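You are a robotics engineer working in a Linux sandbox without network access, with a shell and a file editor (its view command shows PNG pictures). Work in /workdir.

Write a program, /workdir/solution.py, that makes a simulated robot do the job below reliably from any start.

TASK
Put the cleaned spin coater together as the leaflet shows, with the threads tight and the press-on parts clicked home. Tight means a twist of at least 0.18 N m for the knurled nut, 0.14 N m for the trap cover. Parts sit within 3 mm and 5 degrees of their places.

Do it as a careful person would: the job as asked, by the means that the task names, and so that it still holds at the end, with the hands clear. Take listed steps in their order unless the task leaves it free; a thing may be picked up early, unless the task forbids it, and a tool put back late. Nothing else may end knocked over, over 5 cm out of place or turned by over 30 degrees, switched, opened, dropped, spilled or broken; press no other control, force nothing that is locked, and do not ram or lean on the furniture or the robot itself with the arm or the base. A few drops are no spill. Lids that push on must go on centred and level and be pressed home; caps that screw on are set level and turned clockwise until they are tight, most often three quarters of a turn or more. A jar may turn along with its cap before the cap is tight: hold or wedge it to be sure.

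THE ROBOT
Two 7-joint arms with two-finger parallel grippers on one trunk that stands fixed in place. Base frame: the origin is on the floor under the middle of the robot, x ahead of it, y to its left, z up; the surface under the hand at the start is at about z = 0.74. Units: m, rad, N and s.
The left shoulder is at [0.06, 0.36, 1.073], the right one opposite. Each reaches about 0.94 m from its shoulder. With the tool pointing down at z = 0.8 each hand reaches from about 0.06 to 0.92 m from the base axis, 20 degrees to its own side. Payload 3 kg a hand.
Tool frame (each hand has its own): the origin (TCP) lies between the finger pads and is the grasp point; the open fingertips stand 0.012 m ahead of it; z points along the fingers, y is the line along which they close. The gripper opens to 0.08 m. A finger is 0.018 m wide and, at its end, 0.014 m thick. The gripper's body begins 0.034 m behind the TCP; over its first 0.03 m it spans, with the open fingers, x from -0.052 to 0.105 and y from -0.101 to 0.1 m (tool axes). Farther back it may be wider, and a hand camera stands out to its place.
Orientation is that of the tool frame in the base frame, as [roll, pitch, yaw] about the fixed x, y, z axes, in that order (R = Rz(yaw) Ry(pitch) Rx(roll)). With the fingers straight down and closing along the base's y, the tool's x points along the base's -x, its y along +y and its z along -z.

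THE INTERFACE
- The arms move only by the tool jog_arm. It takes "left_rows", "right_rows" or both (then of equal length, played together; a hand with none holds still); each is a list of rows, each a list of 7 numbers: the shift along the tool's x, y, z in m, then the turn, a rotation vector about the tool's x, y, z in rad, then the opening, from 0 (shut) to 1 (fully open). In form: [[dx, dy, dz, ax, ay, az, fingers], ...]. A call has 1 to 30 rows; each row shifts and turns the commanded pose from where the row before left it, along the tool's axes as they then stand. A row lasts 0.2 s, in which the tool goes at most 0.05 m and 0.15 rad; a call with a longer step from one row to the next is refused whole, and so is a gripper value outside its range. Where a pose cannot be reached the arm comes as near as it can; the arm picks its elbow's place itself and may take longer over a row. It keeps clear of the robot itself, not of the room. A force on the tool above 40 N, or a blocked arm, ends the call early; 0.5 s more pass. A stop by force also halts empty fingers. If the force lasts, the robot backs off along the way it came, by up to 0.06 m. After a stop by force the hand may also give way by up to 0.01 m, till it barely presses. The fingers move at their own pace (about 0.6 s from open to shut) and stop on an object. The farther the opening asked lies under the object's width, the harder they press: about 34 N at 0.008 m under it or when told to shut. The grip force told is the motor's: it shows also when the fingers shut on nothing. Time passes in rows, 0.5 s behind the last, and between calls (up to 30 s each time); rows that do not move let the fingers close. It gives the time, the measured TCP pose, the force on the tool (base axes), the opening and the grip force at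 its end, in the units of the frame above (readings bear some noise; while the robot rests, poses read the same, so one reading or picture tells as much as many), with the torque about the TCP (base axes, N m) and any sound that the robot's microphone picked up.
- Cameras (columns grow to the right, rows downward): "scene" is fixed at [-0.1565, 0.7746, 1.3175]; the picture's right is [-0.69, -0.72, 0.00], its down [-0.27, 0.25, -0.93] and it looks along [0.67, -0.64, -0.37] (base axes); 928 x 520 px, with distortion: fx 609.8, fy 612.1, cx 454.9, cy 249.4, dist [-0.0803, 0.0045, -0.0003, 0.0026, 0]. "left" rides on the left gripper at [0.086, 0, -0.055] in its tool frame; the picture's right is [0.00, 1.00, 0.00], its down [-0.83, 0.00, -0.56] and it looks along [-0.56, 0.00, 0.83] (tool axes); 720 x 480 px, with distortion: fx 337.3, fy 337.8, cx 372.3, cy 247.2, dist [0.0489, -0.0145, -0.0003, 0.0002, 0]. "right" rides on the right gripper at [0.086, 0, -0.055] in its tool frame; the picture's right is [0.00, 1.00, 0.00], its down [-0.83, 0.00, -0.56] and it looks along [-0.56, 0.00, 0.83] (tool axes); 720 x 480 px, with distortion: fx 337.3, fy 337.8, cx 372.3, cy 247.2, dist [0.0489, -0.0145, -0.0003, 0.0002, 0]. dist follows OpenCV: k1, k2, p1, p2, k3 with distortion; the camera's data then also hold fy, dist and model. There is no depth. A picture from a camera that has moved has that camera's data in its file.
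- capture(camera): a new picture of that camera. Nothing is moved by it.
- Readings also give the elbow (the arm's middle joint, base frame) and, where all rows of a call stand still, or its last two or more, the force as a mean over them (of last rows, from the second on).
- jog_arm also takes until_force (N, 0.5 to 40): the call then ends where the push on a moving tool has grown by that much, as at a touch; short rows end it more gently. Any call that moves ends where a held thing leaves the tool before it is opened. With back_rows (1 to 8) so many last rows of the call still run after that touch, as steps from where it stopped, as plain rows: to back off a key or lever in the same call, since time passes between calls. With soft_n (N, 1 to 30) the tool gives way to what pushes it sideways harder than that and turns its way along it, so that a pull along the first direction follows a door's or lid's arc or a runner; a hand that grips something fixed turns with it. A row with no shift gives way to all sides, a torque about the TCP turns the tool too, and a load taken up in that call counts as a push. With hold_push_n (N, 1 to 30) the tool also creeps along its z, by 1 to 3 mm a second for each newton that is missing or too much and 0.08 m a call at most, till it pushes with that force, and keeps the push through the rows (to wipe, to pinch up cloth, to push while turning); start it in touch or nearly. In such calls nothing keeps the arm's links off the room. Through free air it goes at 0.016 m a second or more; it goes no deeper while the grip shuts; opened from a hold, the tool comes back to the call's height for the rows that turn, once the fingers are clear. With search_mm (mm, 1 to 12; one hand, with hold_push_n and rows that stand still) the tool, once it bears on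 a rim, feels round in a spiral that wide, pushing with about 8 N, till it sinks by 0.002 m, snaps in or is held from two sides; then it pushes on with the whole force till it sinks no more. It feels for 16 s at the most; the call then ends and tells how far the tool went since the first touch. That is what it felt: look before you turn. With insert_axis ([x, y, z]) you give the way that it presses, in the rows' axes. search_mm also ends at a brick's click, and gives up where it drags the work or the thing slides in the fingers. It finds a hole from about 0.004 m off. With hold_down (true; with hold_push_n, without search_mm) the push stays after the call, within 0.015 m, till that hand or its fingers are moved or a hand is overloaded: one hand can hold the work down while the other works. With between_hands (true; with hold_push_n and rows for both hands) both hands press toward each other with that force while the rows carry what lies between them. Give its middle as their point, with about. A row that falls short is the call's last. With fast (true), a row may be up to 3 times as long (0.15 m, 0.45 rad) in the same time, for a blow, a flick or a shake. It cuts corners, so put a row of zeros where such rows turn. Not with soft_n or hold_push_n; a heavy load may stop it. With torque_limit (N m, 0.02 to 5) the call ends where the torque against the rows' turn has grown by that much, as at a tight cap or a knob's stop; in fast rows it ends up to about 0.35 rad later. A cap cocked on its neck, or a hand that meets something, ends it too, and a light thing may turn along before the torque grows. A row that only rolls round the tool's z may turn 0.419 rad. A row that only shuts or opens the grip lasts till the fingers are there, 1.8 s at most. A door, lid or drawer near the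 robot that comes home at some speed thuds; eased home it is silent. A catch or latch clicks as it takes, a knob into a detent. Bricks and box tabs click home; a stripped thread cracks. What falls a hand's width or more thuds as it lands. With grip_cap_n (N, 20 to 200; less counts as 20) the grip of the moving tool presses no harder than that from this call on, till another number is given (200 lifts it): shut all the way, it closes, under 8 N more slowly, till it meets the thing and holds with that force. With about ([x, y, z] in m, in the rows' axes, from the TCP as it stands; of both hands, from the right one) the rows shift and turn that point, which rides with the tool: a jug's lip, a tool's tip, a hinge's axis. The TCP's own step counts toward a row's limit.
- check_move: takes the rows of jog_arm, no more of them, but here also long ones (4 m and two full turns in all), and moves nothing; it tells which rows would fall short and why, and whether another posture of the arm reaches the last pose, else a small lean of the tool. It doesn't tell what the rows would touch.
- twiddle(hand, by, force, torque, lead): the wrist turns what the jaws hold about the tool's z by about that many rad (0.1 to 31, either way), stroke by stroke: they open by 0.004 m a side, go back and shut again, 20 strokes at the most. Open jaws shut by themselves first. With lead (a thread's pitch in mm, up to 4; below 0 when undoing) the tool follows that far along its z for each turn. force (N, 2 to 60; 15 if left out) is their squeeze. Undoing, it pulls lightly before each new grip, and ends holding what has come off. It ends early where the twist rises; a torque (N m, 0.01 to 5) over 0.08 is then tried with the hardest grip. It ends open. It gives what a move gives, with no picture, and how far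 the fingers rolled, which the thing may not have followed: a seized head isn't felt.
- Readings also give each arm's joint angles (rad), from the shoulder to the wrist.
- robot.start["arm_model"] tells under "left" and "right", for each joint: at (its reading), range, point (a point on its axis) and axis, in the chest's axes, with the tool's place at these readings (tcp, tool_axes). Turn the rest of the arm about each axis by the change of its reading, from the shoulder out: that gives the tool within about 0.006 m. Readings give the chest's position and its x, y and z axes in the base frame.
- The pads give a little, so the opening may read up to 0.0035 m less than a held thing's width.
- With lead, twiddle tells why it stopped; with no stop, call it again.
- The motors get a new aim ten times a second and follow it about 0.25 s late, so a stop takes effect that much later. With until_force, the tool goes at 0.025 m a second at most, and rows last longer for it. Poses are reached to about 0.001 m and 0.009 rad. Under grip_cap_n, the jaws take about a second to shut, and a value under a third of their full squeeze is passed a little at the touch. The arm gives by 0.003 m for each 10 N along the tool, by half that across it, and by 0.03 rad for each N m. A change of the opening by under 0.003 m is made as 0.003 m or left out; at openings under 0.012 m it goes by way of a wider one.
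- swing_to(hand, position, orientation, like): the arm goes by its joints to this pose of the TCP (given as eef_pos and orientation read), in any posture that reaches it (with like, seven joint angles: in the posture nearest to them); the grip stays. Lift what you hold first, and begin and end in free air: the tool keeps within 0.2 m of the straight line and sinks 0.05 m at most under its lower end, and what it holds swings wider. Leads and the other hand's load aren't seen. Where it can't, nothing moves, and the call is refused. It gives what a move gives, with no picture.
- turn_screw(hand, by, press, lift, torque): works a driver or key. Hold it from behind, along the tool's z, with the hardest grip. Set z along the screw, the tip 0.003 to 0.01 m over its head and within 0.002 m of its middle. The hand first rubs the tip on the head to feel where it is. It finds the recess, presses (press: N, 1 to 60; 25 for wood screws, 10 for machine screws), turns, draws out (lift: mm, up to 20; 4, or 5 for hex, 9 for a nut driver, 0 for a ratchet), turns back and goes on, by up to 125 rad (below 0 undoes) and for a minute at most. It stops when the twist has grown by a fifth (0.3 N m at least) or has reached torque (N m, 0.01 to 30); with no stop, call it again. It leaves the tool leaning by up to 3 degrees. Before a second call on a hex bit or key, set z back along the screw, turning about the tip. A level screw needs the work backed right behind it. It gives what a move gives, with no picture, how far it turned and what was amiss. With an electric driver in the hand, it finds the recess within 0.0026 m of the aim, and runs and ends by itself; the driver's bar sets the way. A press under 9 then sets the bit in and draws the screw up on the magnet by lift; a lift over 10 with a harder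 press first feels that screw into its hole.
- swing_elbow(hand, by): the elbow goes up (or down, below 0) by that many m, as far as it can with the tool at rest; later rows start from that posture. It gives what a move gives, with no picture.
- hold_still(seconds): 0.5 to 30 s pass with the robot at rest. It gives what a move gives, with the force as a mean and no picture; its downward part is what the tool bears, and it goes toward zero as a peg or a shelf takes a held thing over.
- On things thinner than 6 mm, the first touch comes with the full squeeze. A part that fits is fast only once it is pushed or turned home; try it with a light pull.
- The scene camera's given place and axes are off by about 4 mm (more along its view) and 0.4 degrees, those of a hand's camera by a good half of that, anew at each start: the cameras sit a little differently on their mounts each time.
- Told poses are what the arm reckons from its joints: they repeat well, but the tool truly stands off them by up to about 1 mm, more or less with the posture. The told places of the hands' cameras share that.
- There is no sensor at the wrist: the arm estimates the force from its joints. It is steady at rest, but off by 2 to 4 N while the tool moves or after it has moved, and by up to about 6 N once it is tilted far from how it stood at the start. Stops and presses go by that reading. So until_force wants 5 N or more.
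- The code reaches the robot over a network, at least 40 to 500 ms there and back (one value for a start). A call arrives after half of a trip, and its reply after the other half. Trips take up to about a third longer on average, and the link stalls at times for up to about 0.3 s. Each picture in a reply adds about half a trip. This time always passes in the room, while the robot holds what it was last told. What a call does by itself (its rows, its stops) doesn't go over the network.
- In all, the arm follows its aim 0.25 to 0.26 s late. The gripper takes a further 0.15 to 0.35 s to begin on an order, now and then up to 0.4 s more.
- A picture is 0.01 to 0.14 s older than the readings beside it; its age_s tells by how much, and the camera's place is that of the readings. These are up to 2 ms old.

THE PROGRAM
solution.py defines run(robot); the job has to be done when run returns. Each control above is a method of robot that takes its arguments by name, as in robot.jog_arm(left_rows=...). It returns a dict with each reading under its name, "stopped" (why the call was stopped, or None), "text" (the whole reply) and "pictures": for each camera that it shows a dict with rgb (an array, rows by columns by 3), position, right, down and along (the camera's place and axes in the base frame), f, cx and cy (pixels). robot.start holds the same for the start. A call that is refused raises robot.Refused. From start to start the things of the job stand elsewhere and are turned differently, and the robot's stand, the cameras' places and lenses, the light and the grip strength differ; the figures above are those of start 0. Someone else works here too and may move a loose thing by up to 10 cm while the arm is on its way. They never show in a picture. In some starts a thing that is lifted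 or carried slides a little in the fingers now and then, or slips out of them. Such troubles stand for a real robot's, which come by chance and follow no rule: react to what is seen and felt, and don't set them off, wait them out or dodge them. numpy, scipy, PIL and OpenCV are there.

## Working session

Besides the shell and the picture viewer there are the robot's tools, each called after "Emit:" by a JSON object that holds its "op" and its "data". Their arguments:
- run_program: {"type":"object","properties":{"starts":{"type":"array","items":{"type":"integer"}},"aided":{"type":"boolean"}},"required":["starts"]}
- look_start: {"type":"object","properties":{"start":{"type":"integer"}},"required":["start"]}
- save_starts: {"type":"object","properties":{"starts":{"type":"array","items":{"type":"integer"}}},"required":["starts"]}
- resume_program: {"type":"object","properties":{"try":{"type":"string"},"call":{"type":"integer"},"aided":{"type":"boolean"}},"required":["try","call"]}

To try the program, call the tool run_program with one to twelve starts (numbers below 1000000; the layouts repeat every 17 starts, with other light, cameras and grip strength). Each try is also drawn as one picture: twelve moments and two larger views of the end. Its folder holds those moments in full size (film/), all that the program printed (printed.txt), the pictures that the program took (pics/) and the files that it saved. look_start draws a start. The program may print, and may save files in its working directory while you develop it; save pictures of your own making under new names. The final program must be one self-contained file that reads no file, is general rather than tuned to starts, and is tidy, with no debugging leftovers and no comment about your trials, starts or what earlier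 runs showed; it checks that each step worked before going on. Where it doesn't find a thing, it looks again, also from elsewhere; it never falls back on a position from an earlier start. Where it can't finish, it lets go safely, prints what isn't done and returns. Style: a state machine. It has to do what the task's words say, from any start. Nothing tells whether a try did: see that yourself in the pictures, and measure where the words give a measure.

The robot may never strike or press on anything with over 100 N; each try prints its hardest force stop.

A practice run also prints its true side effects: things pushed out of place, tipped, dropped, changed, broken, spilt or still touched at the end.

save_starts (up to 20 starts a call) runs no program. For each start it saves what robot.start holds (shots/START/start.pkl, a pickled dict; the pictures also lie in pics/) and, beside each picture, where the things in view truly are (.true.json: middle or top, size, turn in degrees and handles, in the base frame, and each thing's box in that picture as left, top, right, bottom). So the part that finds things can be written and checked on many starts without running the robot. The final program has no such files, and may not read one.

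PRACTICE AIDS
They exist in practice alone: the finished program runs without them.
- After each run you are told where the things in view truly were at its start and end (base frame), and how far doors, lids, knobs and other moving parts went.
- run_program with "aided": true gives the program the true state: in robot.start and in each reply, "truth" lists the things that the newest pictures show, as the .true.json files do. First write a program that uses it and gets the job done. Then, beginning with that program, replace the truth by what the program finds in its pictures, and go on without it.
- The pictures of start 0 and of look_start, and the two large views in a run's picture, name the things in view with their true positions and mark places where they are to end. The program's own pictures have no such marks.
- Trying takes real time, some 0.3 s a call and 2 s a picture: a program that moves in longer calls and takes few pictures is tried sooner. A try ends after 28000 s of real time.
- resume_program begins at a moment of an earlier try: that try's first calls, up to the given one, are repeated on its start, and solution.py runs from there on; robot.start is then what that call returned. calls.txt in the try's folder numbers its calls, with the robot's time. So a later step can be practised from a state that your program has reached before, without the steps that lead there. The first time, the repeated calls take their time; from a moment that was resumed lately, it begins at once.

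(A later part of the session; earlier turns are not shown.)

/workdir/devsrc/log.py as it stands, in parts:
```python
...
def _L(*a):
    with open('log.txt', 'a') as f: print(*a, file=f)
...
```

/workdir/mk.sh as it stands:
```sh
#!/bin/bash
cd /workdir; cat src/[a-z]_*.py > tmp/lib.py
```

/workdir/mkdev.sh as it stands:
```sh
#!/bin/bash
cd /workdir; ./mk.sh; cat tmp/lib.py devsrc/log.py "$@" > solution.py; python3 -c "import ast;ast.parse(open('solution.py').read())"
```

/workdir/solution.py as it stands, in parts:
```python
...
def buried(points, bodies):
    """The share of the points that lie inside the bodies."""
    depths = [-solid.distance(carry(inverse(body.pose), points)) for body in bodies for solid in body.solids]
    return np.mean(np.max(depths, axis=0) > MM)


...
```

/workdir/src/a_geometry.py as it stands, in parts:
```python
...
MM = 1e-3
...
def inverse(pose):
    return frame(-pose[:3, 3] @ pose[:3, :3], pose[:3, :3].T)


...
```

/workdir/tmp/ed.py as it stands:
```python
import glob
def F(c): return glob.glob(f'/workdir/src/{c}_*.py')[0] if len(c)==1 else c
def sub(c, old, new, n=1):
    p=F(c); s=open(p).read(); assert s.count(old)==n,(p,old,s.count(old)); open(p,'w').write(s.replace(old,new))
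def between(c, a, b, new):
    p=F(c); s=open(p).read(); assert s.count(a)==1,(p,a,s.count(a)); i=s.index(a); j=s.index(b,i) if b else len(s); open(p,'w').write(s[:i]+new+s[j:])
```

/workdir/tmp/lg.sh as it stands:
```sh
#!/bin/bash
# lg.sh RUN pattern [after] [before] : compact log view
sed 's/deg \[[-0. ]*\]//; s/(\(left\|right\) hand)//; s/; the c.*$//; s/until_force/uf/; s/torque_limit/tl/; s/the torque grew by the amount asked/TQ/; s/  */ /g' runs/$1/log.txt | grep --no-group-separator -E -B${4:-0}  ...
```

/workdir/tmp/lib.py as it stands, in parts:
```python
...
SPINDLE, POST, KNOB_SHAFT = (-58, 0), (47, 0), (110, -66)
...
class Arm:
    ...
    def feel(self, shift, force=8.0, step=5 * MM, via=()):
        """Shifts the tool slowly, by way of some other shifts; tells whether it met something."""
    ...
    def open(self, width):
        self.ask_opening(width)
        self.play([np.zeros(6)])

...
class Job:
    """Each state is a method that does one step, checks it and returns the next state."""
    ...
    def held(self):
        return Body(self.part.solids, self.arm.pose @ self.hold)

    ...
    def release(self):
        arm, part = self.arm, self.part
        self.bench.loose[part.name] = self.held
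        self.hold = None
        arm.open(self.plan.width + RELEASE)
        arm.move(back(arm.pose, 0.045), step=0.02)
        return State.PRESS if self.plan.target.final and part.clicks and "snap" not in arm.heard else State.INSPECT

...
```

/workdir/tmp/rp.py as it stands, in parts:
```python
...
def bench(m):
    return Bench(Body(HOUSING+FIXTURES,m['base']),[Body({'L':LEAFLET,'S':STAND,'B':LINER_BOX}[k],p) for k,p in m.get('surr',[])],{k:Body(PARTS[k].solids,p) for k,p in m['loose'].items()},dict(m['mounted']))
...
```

```bash
cd /workdir && for s in 126 131 130 124; do echo == $s; tmp/lg.sh 031_start$s "^INSERT (syringe filter|resist syringe|syringe head|dispense arm)" 12 | grep "play\|mounted\|INSERT" | cut -c1-150; done; ls runs/031_start126; grep -i "filter\|syringe\|dispense" runs/031_start126/*.txt -l
```

```text
== 126
INSERT dispense arm t=2908 call=1839 pic=452
 play {'uf': 8} 18 foot 185.3 off [-0.2 0.1] F [-1.7 2.1 0.7] Mz 0.06 op 28.1 row 11 : TOUCH; the 
 play {'hold_push_n': 10, 'search_mm': 4} 10 foot 170.9 off [-0.2 0.8] F [ 0. 1.1 -0.3] Mz 0.01 op 28.1 row 10 : it sank and bears again, or is held f
 play {'uf': 14} 3 foot 170.8 off [-0. 0.7] F [-0.6 1.2 1.4] Mz -0.02 op 28.1 row 3 : TOUCH
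 mounted dispense arm [1. 0.3 0.1] -0.3
INSERT syringe filter t=3720 call=2540 pic=494
 play {'uf': 8} 15 foot 182.0 off [0.9 0.4] F [ 4.4 -0.6 1.4] Mz 0.00 op 28.7 row 7 : TOUCH; the 
 play {'hold_push_n': 10, 'search_mm': 4} 10 foot 176.3 off [2.8 1.7] F [ 5. -0.7 1.7] Mz -0.13 op 28.7 row 10 : it sank and bears again, or is held f
 play {'uf': 14} 9 foot 175.7 off [2.9 1.7] F [ 5.7 -1. 0. ] Mz -0.14 op 28.7 row 4 : TOUCH; the 
 play {'hold_push_n': 10, 'search_mm': 4} 10 foot 173.2 off [-0.3 -1.1] F [ 5.6 -0.5 0. ] Mz -0.15 op 28.7 row 10 : it sank and bears again, or is hel
 play {'uf': 14} 8 foot 161.0 off [0.7 0.1] F [5.4 0.7 2.8] Mz 0.09 op 28.7 row 8 : TOUCH; the 
 play {'uf': 15} 5 foot 161.0 off [0.6 1.6] F [ 3.2 -3.9 4.2] Mz 0.13 op 28.7 
 mounted syringe filter [0.2 1.4 0.3] 
INSERT resist syringe t=3789 call=2575 pic=499
 play {'uf': 8} 7 foot 199.3 off [0.3 0.7] F [3. 3.7 3.2] Mz 0.50 op 20.5 row 6 : TOUCH
 play {} 1 foot 196.9 off [1.2 1. ] F [ 6.5 3.9 17.4] Mz 0.33 op 20.5 snap 
 mounted resist syringe [0.7 1.3 0.1] 
INSERT syringe head t=3831 call=2605 pic=504
 play {'uf': 8} 6 foot 268.5 off [1. 0.5] F [ 2.8 -1. 0.3] Mz -0.07 op 27.7 row 6 : TOUCH; the 
 play {} 1 foot 263.3 off [1.8 1.3] F [ 2.1 -0.8 16.3] Mz -0.08 op 27.7 snap 
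== 131
INSERT dispense arm t=3394 call=1929 pic=455
 play {'uf': 8} 18 foot 171.1 off [ 1.2 -0.1] F [ 0.4 -0.7 0.3] Mz 0.43 op 27.8 row 18 : TOUCH; the 
 mounted dispense arm [ 0.8 0.3 -0.2] -0.8
 play {'uf': 8.0} 6 F [-0.9 0.1 -0.4] Mz 0.46 op 37.0 
INSERT syringe filter t=3614 call=2048 pic=466
 play {'uf': 8} 15 foot 160.6 off [0.1 0.1] F [-1.2 0.6 0.6] Mz 0.32 op 28.6 row 14 : TOUCH; the 
 play {'uf': 15} 6 foot 160.9 off [-3.5 -1.9] F [1.3 1.8 0.2] Mz 0.26 op 28.6 
 mounted syringe filter [ 1.2 -0.6 -0.4] 
INSERT resist syringe t=3731 call=2104 pic=477
 play {'uf': 8} 7 foot 192.9 off [-0. -0.1] F [ 2. -1.1 0.5] Mz 0.34 op 21.6 
 play {'uf': 8.0} 5 F [ 1.4 -1.3 0.8] Mz 0.28 op 0.0 row 5 : TOUCH
 play {} 1 F [ 2.2 -1.5 21.7] Mz 0.32 op 0.0 snap 
INSERT syringe head t=3943 call=2239 pic=507
 play {'uf': 8} 6 foot 268.6 off [ 0.3 -0.1] F [ 1.1 0.2 -1.1] Mz -0.02 op 27.8 row 6 : TOUCH; the 
 play {} 1 foot 262.4 off [ 0.4 -0. ] F [ 0.3 -1.1 16.5] Mz 0.00 op 27.8 snap 
== 130
== 124
calls.txt
film
film.png
log.txt
meta.pkl
pics
printed.txt
solution.py
runs/031_start126/log.txt
runs/031_start126/printed.txt
```

```bash
cd /workdir && cd tmp && cat > e.py <<'EOF'
from ed import *
between('h','''        base = self.bench.base.pose
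        aside = (inverse''','''    def release(self):''','''        base, side = self.bench.base.pose, 0
        for _ in range(3):
            aside = (inverse(base) @ self.held.pose)[1, 3]
            side = side or np.sign(aside) * (abs(aside) > 0.8 * MM)
            if aside * side <= 0:
                break
            self.arm.feel(-(aside + side * 1.3 * MM) * base[:3, 1], 15, step=MM)

''')
open('/workdir/devsrc/log.py','a').write('''_str = Job.straighten
def _st(self):
    a = (inverse(self.bench.base.pose) @ self.held.pose)[:2, 3] * 1e3 - SPINDLE; _str(self)
    _L('    straighten', a, '->', (inverse(self.bench.base.pose) @ self.held.pose)[:2, 3] * 1e3 - SPINDLE)
Job.straighten = _st
''')
EOF
python3 e.py && cd .. && ./mkdev.sh && for s in 126 131; do grep "missing" runs/031_start$s/log.txt | tail -1;  grep "mounted syringe head" runs/031_start$s/log.txt; done; timeout 500 python3 tmp/p1.py 0 8 9 10 & cd /workdir; sleep 2; timeout 500 python3 tmp/p1.py 11 12 13 14 15 16; wait
```

```text
    missing ['knurled nut', 'syringe head'] 3 base [436.   95.  740.4] -174.4
    mounted syringe head [ 1.   1.5 -0.3] 
    missing ['syringe head'] 3 base [457.1 112.4 740. ] -63.0
    mounted syringe head [ 1.5 -0.9 -0.2] 
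11 25s over0 nut:R[0.7]
0 47s over0 chucm:SHOVEr[ -5 100]/80<14s> arm:SHOVEl[-40  -2]/80<11s> arm->[0.38 0.  ] nut:R[0.5]
8 18s over0
12 76s over0 nut:L[0.5] syri:HAND syri:L<54s>
13 24s over0
14 23s over0 nut:L[0.5]
15 77s over0 syri:HAND syri:R<51s>
16 29s over0 nut:L[0.5]Traceback (most recent call last):
  File "/workdir/tmp/p1.py", line 42, in <module>
    setup(n); print(n,simulate(setup.job),flush=True)
    ~~~~~^^^
  File "/workdir/tmp/p1.py", line 6, in setup
    Bp,O,F=pickle.load(open('tmp/layouts.pkl','rb'))[n]; b=j.bench
           ~~~~~~~~~~~~~~~~~~~~~~~~~~~~~~~~~~~~~~~~~^^^
KeyError: 9
```

```bash
cd /workdir && ./mkdev.sh
tail -c 300 solution.py
```

```text
   finally: del self.play
Arm.press = _prs
_str = Job.straighten
def _st(self):
    a = (inverse(self.bench.base.pose) @ self.held.pose)[:2, 3] * 1e3 - SPINDLE; _str(self)
    _L('    straighten', a, '->', (inverse(self.bench.base.pose) @ self.held.pose)[:2, 3] * 1e3 - SPINDLE)
Job.straighten = _st
```

Emit:
{"op": "run_program", "data": {"starts": [136,139,140,148,151,145,146,142]}}

```text
start 136: the program ran to its end; ended at 2287 s after 1794 calls; force stops 0; side effects: none; picture: runs/032_start136/film.png
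truly, at the start (base frame, m): coater base middle [0.66, 0.009, 0.842], turned -87.0 degrees; catch bowl middle [0.722, 0.237, 0.761], turned 0.0 degrees; spindle guard middle [0.68, -0.286, 0.746], turned -167.0 degrees; fragment adapter middle [0.366, -0.317, 0.745], turned 141.0 degrees; splash ring middle [0.818, 0.443, 0.759], turned 104.0 degrees; coater lid middle [0.553, 0.436, 0.753], turned -6.0 degrees; post sleeve middle [0.504, -0.436, 0.769], turned 83.0 degrees; dispense arm middle [0.856, 0.097, 0.748], turned 138.0 degrees; syringe filter middle [0.796, -0.191, 0.762], turned 36.0 degrees; bronze element middle [0.793, -0.421, 0.752], turned -33.0 degrees; waste jar middle [0.67, -0.194, 0.765], turned -28.0 degrees; medium chuck middle [0.804, -0.064, 0.751], turned 144.0 degrees; small chuck middle [0.746, -0.56, 0.751], turned 58.0 degrees; large chuck middle [0.599, -0.303, 0.751], turned 81.0 degrees; knurled nut middle [0.647, -0.498, 0.748], turned 7.0 degrees; resist syringe middle [0.482, -0.171, 0.751], turned -161.0 degrees
truly, at the end (base frame, m): coater base middle [0.627, 0.091, 0.842], turned -87.0 degrees; catch bowl middle [0.625, 0.149, 0.824], turned 83.0 degrees; splash ring middle [0.626, 0.148, 0.857], turned 98.0 degrees; coater lid middle [0.626, 0.148, 0.884], turned -45.0 degrees; post sleeve middle [0.63, 0.044, 0.882], turned -155.0 degrees; dispense arm middle [0.628, 0.097, 0.919], turned -88.0 degrees; syringe filter middle [0.626, 0.149, 0.923], turned 89.0 degrees; waste jar middle [0.621, -0.019, 0.828], turned -25.0 degrees; medium chuck middle [0.692, 0.048, 0.814], turned 58.0 degrees; small chuck middle [0.57, 0.041, 0.814], turned 92.0 degrees; knurled nut middle [0.63, 0.044, 0.935], turned 65.0 degrees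; resist syringe middle [0.626, 0.149, 0.974], turned 51.0 degrees; syringe head middle [0.626, 0.149, 1.014], turned -26.0 degrees; trap cover middle [0.691, -0.016, 0.824], turned -82.0 degrees; vent cap middle [0.621, -0.019, 0.853], turned -65.0 degrees; speed knob middle [0.567, -0.022, 0.814], turned 173.0 degrees
medium chuck: there is no way to put it in as it is held
The spin coater is put together.

start 139: the program ran to its end; ended at 3504 s after 2526 calls; force stops 0; side effects: none; picture: runs/032_start139/film.png
truly, at the start (base frame, m): coater base middle [0.856, -0.218, 0.842], turned -15.0 degrees; catch bowl middle [0.466, -0.179, 0.761], turned 89.0 degrees; spindle guard middle [0.61, -0.014, 0.746], turned -78.0 degrees; fragment adapter middle [0.843, 0.033, 0.745], turned 43.0 degrees; splash ring middle [0.53, -0.331, 0.759], turned 90.0 degrees; coater lid middle [0.693, -0.416, 0.753], turned -100.0 degrees; post sleeve middle [0.681, 0.268, 0.769], turned 11.0 degrees; dispense arm middle [0.49, -0.452, 0.748], turned -23.0 degrees; syringe filter middle [0.684, -0.042, 0.762], turned 40.0 degrees; bronze element middle [0.605, 0.097, 0.752], turned 94.0 degrees; waste jar middle [0.69, 0.414, 0.765], turned 0.0 degrees; medium chuck middle [0.748, 0.367, 0.751], turned -77.0 degrees; small chuck middle [0.612, 0.302, 0.751], turned -176.0 degrees; large chuck middle [0.482, -0.056, 0.751], turned -39.0 degrees; knurled nut middle [0.603, 0.242, 0.748], turned 135.0 degrees; resist syringe middle [0.527, 0.085, 0.751], turned 170.0 degrees
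truly, at the end (base frame, m): coater base middle [0.686, -0.266, 0.842], turned -16.0 degrees; catch bowl middle [0.63, -0.25, 0.824], turned 151.0 degrees; splash ring middle [0.631, -0.25, 0.857], turned 119.0 degrees; coater lid middle [0.631, -0.25, 0.884], turned -111.0 degrees; post sleeve middle [0.732, -0.278, 0.882], turned -144.0 degrees; dispense arm middle [0.68, -0.265, 0.919], turned -15.0 degrees; syringe filter middle [0.629, -0.25, 0.923], turned -29.0 degrees; waste jar middle [0.788, -0.307, 0.828], turned -125.0 degrees; medium chuck middle [0.748, -0.219, 0.814], turned -88.0 degrees; small chuck middle [0.715, -0.336, 0.814], turned 48.0 degrees; knurled nut middle [0.731, -0.278, 0.935], turned 37.0 degrees; resist syringe middle [0.629, -0.25, 0.974], turned 95.0 degrees; syringe head middle [0.629, -0.25, 1.014], turned -176.0 degrees; trap cover middle [0.807, -0.239, 0.824], turned 18.0 degrees; vent cap middle [0.788, -0.307, 0.853], turned 17.0 degrees; speed knob middle [0.774, -0.359, 0.814], turned 138.0 degrees
spindle guard: stopped in row 5 (right hand): the held thing left the tool; the commanded pose is now the measured one
splash ring: it is not where it was seen
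lid: stopped in row 5 (right hand): the held thing left the tool; the commanded pose is now the measured one
medium chuck: stopped in row 5 (right hand): the held thing left the tool; the commanded pose is now the measured one
knurled nut: stopped in row 4 (right hand): the held thing left the tool; the commanded pose is now the measured one
The spin coater is put together.

start 140: the program ran to its end; ended at 1139 s after 758 calls; force stops 0; side effects: none; picture: runs/032_start140/film.png
truly, at the start (base frame, m): coater base middle [0.585, 0.091, 0.842], turned -90.0 degrees; catch bowl middle [0.522, 0.338, 0.761], turned -80.0 degrees; spindle guard middle [0.668, -0.196, 0.746], turned -84.0 degrees; fragment adapter middle [0.76, 0.099, 0.745], turned 75.0 degrees; splash ring middle [0.833, 0.272, 0.759], turned -107.0 degrees; coater lid middle [0.591, 0.567, 0.753], turned -155.0 degrees; post sleeve middle [0.422, 0.015, 0.769], turned 135.0 degrees; dispense arm middle [0.803, 0.457, 0.748], turned 164.0 degrees; syringe filter middle [0.781, -0.136, 0.766], turned -96.0 degrees; bronze element middle [0.723, -0.071, 0.752], turned -19.0 degrees; waste jar middle [0.597, -0.267, 0.765], turned -76.0 degrees; medium chuck middle [0.448, 0.126, 0.751], turned -51.0 degrees; small chuck middle [0.37, -0.199, 0.751], turned 50.0 degrees; large chuck middle [0.554, -0.143, 0.751], turned 88.0 degrees; knurled nut middle [0.638, -0.099, 0.748], turned 111.0 degrees; resist syringe middle [0.558, -0.341, 0.751], turned -31.0 degrees
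truly, at the end (base frame, m): coater base middle [0.585, 0.091, 0.842], turned -90.0 degrees; catch bowl middle [0.586, 0.149, 0.824], turned -30.0 degrees; splash ring middle [0.586, 0.148, 0.857], turned -108.0 degrees; coater lid middle [0.587, 0.148, 0.884], turned 164.0 degrees; post sleeve middle [0.585, 0.044, 0.882], turned 175.0 degrees; dispense arm middle [0.585, 0.096, 0.919], turned -90.0 degrees; syringe filter middle [0.585, 0.148, 0.923], turned -46.0 degrees; waste jar middle [0.573, -0.019, 0.828], turned 124.0 degrees; medium chuck middle [0.647, 0.044, 0.814], turned 68.0 degrees; small chuck middle [0.525, 0.044, 0.814], turned -121.0 degrees; knurled nut middle [0.585, 0.044, 0.935], turned 66.0 degrees; syringe head middle [0.585, 0.148, 1.014], turned -112.0 degrees; trap cover middle [0.643, -0.019, 0.824], turned 123.0 degrees; vent cap middle [0.573, -0.019, 0.853], turned -98.0 degrees; speed knob middle [0.519, -0.019, 0.814], turned -54.0 degrees
The spin coater is put together.

start 148: the program ran to its end; ended at 1870 s after 1092 calls; force stops 0; side effects: none; picture: runs/032_start148/film.png
truly, at the start (base frame, m): coater base middle [0.459, 0.113, 0.842], turned -63.0 degrees; catch bowl middle [0.533, 0.417, 0.761], turned -94.0 degrees; spindle guard middle [0.523, -0.108, 0.746], turned 12.0 degrees; fragment adapter middle [0.622, -0.206, 0.745], turned 107.0 degrees; splash ring middle [0.725, 0.396, 0.759], turned 120.0 degrees; coater lid middle [0.461, 0.567, 0.753], turned 18.0 degrees; post sleeve middle [0.561, -0.345, 0.769], turned 171.0 degrees; dispense arm middle [0.626, 0.552, 0.748], turned -179.0 degrees; syringe filter middle [0.747, 0.123, 0.762], turned -93.0 degrees; bronze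 element middle [0.643, 0.163, 0.752], turned 138.0 degrees; waste jar middle [0.685, 0.043, 0.765], turned 41.0 degrees; medium chuck middle [0.674, 0.111, 0.751], turned -29.0 degrees; small chuck middle [0.686, -0.219, 0.751], turned 66.0 degrees; large chuck middle [0.381, -0.39, 0.751], turned -3.0 degrees; knurled nut middle [0.427, -0.163, 0.748], turned 172.0 degrees; resist syringe middle [0.758, -0.247, 0.751], turned 172.0 degrees
truly, at the end (base frame, m): coater base middle [0.459, 0.113, 0.842], turned -63.0 degrees; catch bowl middle [0.434, 0.165, 0.824], turned -49.0 degrees; splash ring middle [0.434, 0.165, 0.857], turned 136.0 degrees; coater lid middle [0.434, 0.165, 0.884], turned -26.0 degrees; post sleeve middle [0.48, 0.07, 0.882], turned -141.0 degrees; dispense arm middle [0.457, 0.118, 0.919], turned -63.0 degrees; syringe filter middle [0.433, 0.165, 0.923], turned -118.0 degrees; waste jar middle [0.499, 0.009, 0.828], turned 27.0 degrees; medium chuck middle [0.536, 0.099, 0.814], turned -12.0 degrees; small chuck middle [0.427, 0.044, 0.814], turned 93.0 degrees; knurled nut middle [0.48, 0.071, 0.935], turned 172.0 degrees; resist syringe middle [0.433, 0.165, 0.974], turned 144.0 degrees; syringe head middle [0.433, 0.165, 1.014], turned -100.0 degrees; trap cover middle [0.56, 0.041, 0.824], turned -13.0 degrees; vent cap middle [0.499, 0.009, 0.853], turned 83.0 degrees; speed knob middle [0.449, -0.015, 0.814], turned 59.0 degrees
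The spin coater is put together.

start 151: the program ran to its end; ended at 2018 s after 1396 calls; force stops 0; side effects: none; picture: runs/032_start151/film.png
truly, at the start (base frame, m): coater base middle [0.463, 0.091, 0.842], turned 5.0 degrees; catch bowl middle [0.555, 0.281, 0.761], turned -90.0 degrees; spindle guard middle [0.59, -0.26, 0.746], turned -146.0 degrees; fragment adapter middle [0.667, -0.132, 0.745], turned 9.0 degrees; splash ring middle [0.798, 0.288, 0.759], turned -93.0 degrees; coater lid middle [0.468, 0.438, 0.753], turned -44.0 degrees; post sleeve middle [0.659, -0.303, 0.769], turned -52.0 degrees; dispense arm middle [0.693, 0.447, 0.748], turned 8.0 degrees; syringe filter middle [0.848, 0.057, 0.762], turned 72.0 degrees; bronze element middle [0.601, -0.057, 0.752], turned -143.0 degrees; waste jar middle [0.563, -0.398, 0.765], turned 4.0 degrees; medium chuck middle [0.7, -0.453, 0.751], turned -102.0 degrees; small chuck middle [0.483, -0.156, 0.751], turned 110.0 degrees; large chuck middle [0.764, -0.019, 0.751], turned -109.0 degrees; resist syringe middle [0.512, -0.095, 0.751], turned -8.0 degrees; syringe head middle [0.447, -0.307, 0.751], turned 145.0 degrees
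truly, at the end (base frame, m): coater base middle [0.461, 0.12, 0.842], turned 4.0 degrees; catch bowl middle [0.403, 0.116, 0.824], turned -143.0 degrees; splash ring middle [0.403, 0.117, 0.857], turned -130.0 degrees; coater lid middle [0.403, 0.118, 0.884], turned -101.0 degrees; post sleeve middle [0.507, 0.123, 0.882], turned -19.0 degrees; dispense arm middle [0.455, 0.121, 0.919], turned 2.0 degrees; syringe filter middle [0.403, 0.119, 0.923], turned -85.0 degrees; waste jar middle [0.571, 0.114, 0.828], turned 48.0 degrees; medium chuck middle [0.504, 0.185, 0.814], turned -48.0 degrees; small chuck middle [0.511, 0.063, 0.814], turned -177.0 degrees; knurled nut middle [0.508, 0.123, 0.935], turned -180.0 degrees; resist syringe middle [0.403, 0.119, 0.974], turned -67.0 degrees; syringe head middle [0.403, 0.119, 1.014], turned 167.0 degrees; trap cover middle [0.567, 0.185, 0.824], turned 101.0 degrees; vent cap middle [0.571, 0.114, 0.853], turned -71.0 degrees; speed knob middle [0.574, 0.061, 0.814], turned 149.0 degrees
trap cover: stopped in row 4 (right hand): the held thing left the tool; the commanded pose is now the measured one
The spin coater is put together.

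start 145: the program ran to its end; ended at 2140 s after 1205 calls; force stops 0; side effects: none; picture: runs/032_start145/film.png
truly, at the start (base frame, m): coater base middle [0.578, 0.143, 0.842], turned -87.0 degrees; catch bowl middle [0.555, 0.381, 0.761], turned -90.0 degrees; spindle guard middle [0.377, 0.192, 0.746], turned -5.0 degrees; fragment adapter middle [0.688, -0.367, 0.745], turned -125.0 degrees; splash ring middle [0.781, 0.348, 0.759], turned -104.0 degrees; coater lid middle [0.594, 0.547, 0.753], turned -77.0 degrees; post sleeve middle [0.449, -0.076, 0.769], turned -3.0 degrees; dispense arm middle [0.422, 0.325, 0.748], turned 62.0 degrees; syringe filter middle [0.774, -0.287, 0.762], turned -78.0 degrees; bronze element middle [0.376, -0.32, 0.752], turned 34.0 degrees; waste jar middle [0.531, -0.07, 0.765], turned -52.0 degrees; medium chuck middle [0.425, 0.022, 0.751], turned -135.0 degrees; small chuck middle [0.506, -0.352, 0.751], turned -126.0 degrees; large chuck middle [0.481, -0.173, 0.751], turned 30.0 degrees; knurled nut middle [0.626, -0.189, 0.748], turned -175.0 degrees; resist syringe middle [0.669, -0.209, 0.751], turned 87.0 degrees
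truly, at the end (base frame, m): coater base middle [0.578, 0.143, 0.842], turned -87.0 degrees; catch bowl middle [0.576, 0.201, 0.824], turned -3.0 degrees; splash ring middle [0.576, 0.201, 0.857], turned -100.0 degrees; coater lid middle [0.577, 0.201, 0.884], turned -114.0 degrees; post sleeve middle [0.58, 0.095, 0.882], turned 62.0 degrees; dispense arm middle [0.577, 0.148, 0.919], turned -87.0 degrees; syringe filter middle [0.574, 0.2, 0.923], turned -2.0 degrees; waste jar middle [0.571, 0.032, 0.828], turned -50.0 degrees; medium chuck middle [0.642, 0.098, 0.814], turned -45.0 degrees; small chuck middle [0.52, 0.093, 0.814], turned -103.0 degrees; knurled nut middle [0.58, 0.096, 0.935], turned 148.0 degrees; resist syringe middle [0.574, 0.2, 0.974], turned -102.0 degrees; syringe head middle [0.574, 0.2, 1.014], turned 78.0 degrees; trap cover middle [0.641, 0.036, 0.824], turned 1.0 degrees; vent cap middle [0.571, 0.032, 0.853], turned -173.0 degrees; speed knob middle [0.517, 0.03, 0.814], turned 14.0 degrees
catch bowl: stopped (left hand): the held thing left the tool; the commanded pose is now the measured one
trap cover: stopped in row 5 (right hand): the held thing left the tool; the commanded pose is now the measured one
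resist syringe: the arm fell short
resist syringe: the arm fell short
resist syringe: the arm fell short
resist syringe: the arm fell short
resist syringe: the arm fell short
syringe head: stopped in row 4 (right hand): the held thing left the tool; the commanded pose is now the measured one
The spin coater is put together.

start 146: the program ran to its end; ended at 1203 s after 771 calls; force stops 0; side effects: none; picture: runs/032_start146/film.png
truly, at the start (base frame, m): coater base middle [0.585, 0.091, 0.842], turned -90.0 degrees; catch bowl middle [0.511, 0.315, 0.761], turned -177.0 degrees; spindle guard middle [0.388, -0.035, 0.746], turned 171.0 degrees; fragment adapter middle [0.754, 0.036, 0.745], turned 98.0 degrees; splash ring middle [0.899, 0.376, 0.759], turned -78.0 degrees; coater lid middle [0.447, 0.532, 0.753], turned 61.0 degrees; post sleeve middle [0.612, -0.234, 0.769], turned 48.0 degrees; dispense arm middle [0.569, 0.522, 0.748], turned -64.0 degrees; syringe filter middle [0.586, -0.153, 0.762], turned -158.0 degrees; bronze element middle [0.456, -0.457, 0.752], turned -77.0 degrees; waste jar middle [0.539, -0.26, 0.765], turned -3.0 degrees; medium chuck middle [0.686, -0.332, 0.751], turned 151.0 degrees; small chuck middle [0.571, -0.352, 0.751], turned -66.0 degrees; large chuck middle [0.4, 0.123, 0.751], turned -127.0 degrees; knurled nut middle [0.472, -0.236, 0.748], turned -40.0 degrees; resist syringe middle [0.508, -0.128, 0.751], turned -35.0 degrees
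truly, at the end (base frame, m): coater base middle [0.585, 0.091, 0.842], turned -90.0 degrees; catch bowl middle [0.585, 0.149, 0.824], turned -126.0 degrees; splash ring middle [0.586, 0.15, 0.857], turned -17.0 degrees; coater lid middle [0.586, 0.15, 0.884], turned 22.0 degrees; post sleeve middle [0.585, 0.044, 0.882], turned 118.0 degrees; dispense arm middle [0.584, 0.096, 0.919], turned -89.0 degrees; syringe filter middle [0.583, 0.149, 0.923], turned -175.0 degrees; waste jar middle [0.572, -0.02, 0.828], turned 98.0 degrees; medium chuck middle [0.647, 0.043, 0.814], turned 101.0 degrees; small chuck middle [0.525, 0.044, 0.814], turned -47.0 degrees; knurled nut middle [0.585, 0.044, 0.935], turned -73.0 degrees; resist syringe middle [0.583, 0.149, 0.974], turned 51.0 degrees; syringe head middle [0.583, 0.149, 1.014], turned -93.0 degrees; trap cover middle [0.643, -0.019, 0.824], turned -55.0 degrees; vent cap middle [0.572, -0.02, 0.853], turned 52.0 degrees; speed knob middle [0.519, -0.019, 0.814], turned 169.0 degrees
The spin coater is put together.

start 142: the program ran to its end; ended at 1284 s after 883 calls; force stops 0; side effects: none; picture: runs/032_start142/film.png
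truly, at the start (base frame, m): coater base middle [0.584, 0.164, 0.842], turned 28.0 degrees; catch bowl middle [0.641, 0.439, 0.761], turned -147.0 degrees; spindle guard middle [0.748, -0.065, 0.746], turned 17.0 degrees; fragment adapter middle [0.849, 0.186, 0.745], turned -82.0 degrees; splash ring middle [0.916, 0.396, 0.759], turned -113.0 degrees; coater lid middle [0.522, 0.625, 0.753], turned 111.0 degrees; post sleeve middle [0.806, -0.352, 0.769], turned 108.0 degrees; dispense arm middle [0.748, 0.6, 0.748], turned 156.0 degrees; syringe filter middle [0.63, -0.021, 0.762], turned 124.0 degrees; bronze element middle [0.785, 0.057, 0.752], turned 4.0 degrees; waste jar middle [0.857, 0.083, 0.765], turned -17.0 degrees; medium chuck middle [0.694, -0.327, 0.751], turned 83.0 degrees; small chuck middle [0.645, -0.165, 0.751], turned -175.0 degrees; large chuck middle [0.409, -0.023, 0.751], turned -92.0 degrees; knurled nut middle [0.566, -0.046, 0.748], turned -14.0 degrees; resist syringe middle [0.636, -0.254, 0.751], turned 143.0 degrees
truly, at the end (base frame, m): coater base middle [0.584, 0.164, 0.842], turned 28.0 degrees; catch bowl middle [0.533, 0.138, 0.824], turned 130.0 degrees; fragment adapter middle [0.533, 0.137, 0.857], turned -24.0 degrees; splash ring middle [0.533, 0.138, 0.857], turned -11.0 degrees; coater lid middle [0.533, 0.139, 0.884], turned 59.0 degrees; post sleeve middle [0.626, 0.186, 0.882], turned 157.0 degrees; dispense arm middle [0.579, 0.162, 0.919], turned 28.0 degrees; syringe filter middle [0.533, 0.137, 0.923], turned -147.0 degrees; waste jar middle [0.687, 0.205, 0.828], turned 71.0 degrees; medium chuck middle [0.596, 0.241, 0.814], turned 92.0 degrees; small chuck middle [0.653, 0.134, 0.814], turned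 -66.0 degrees; knurled nut middle [0.625, 0.186, 0.935], turned 63.0 degrees; resist syringe middle [0.533, 0.137, 0.974], turned -42.0 degrees; syringe head middle [0.532, 0.137, 1.014], turned 11.0 degrees; trap cover middle [0.653, 0.267, 0.824], turned -69.0 degrees; vent cap middle [0.687, 0.205, 0.853], turned 125.0 degrees
catch bowl: it is not where it was seen
The spin coater is put together.
```

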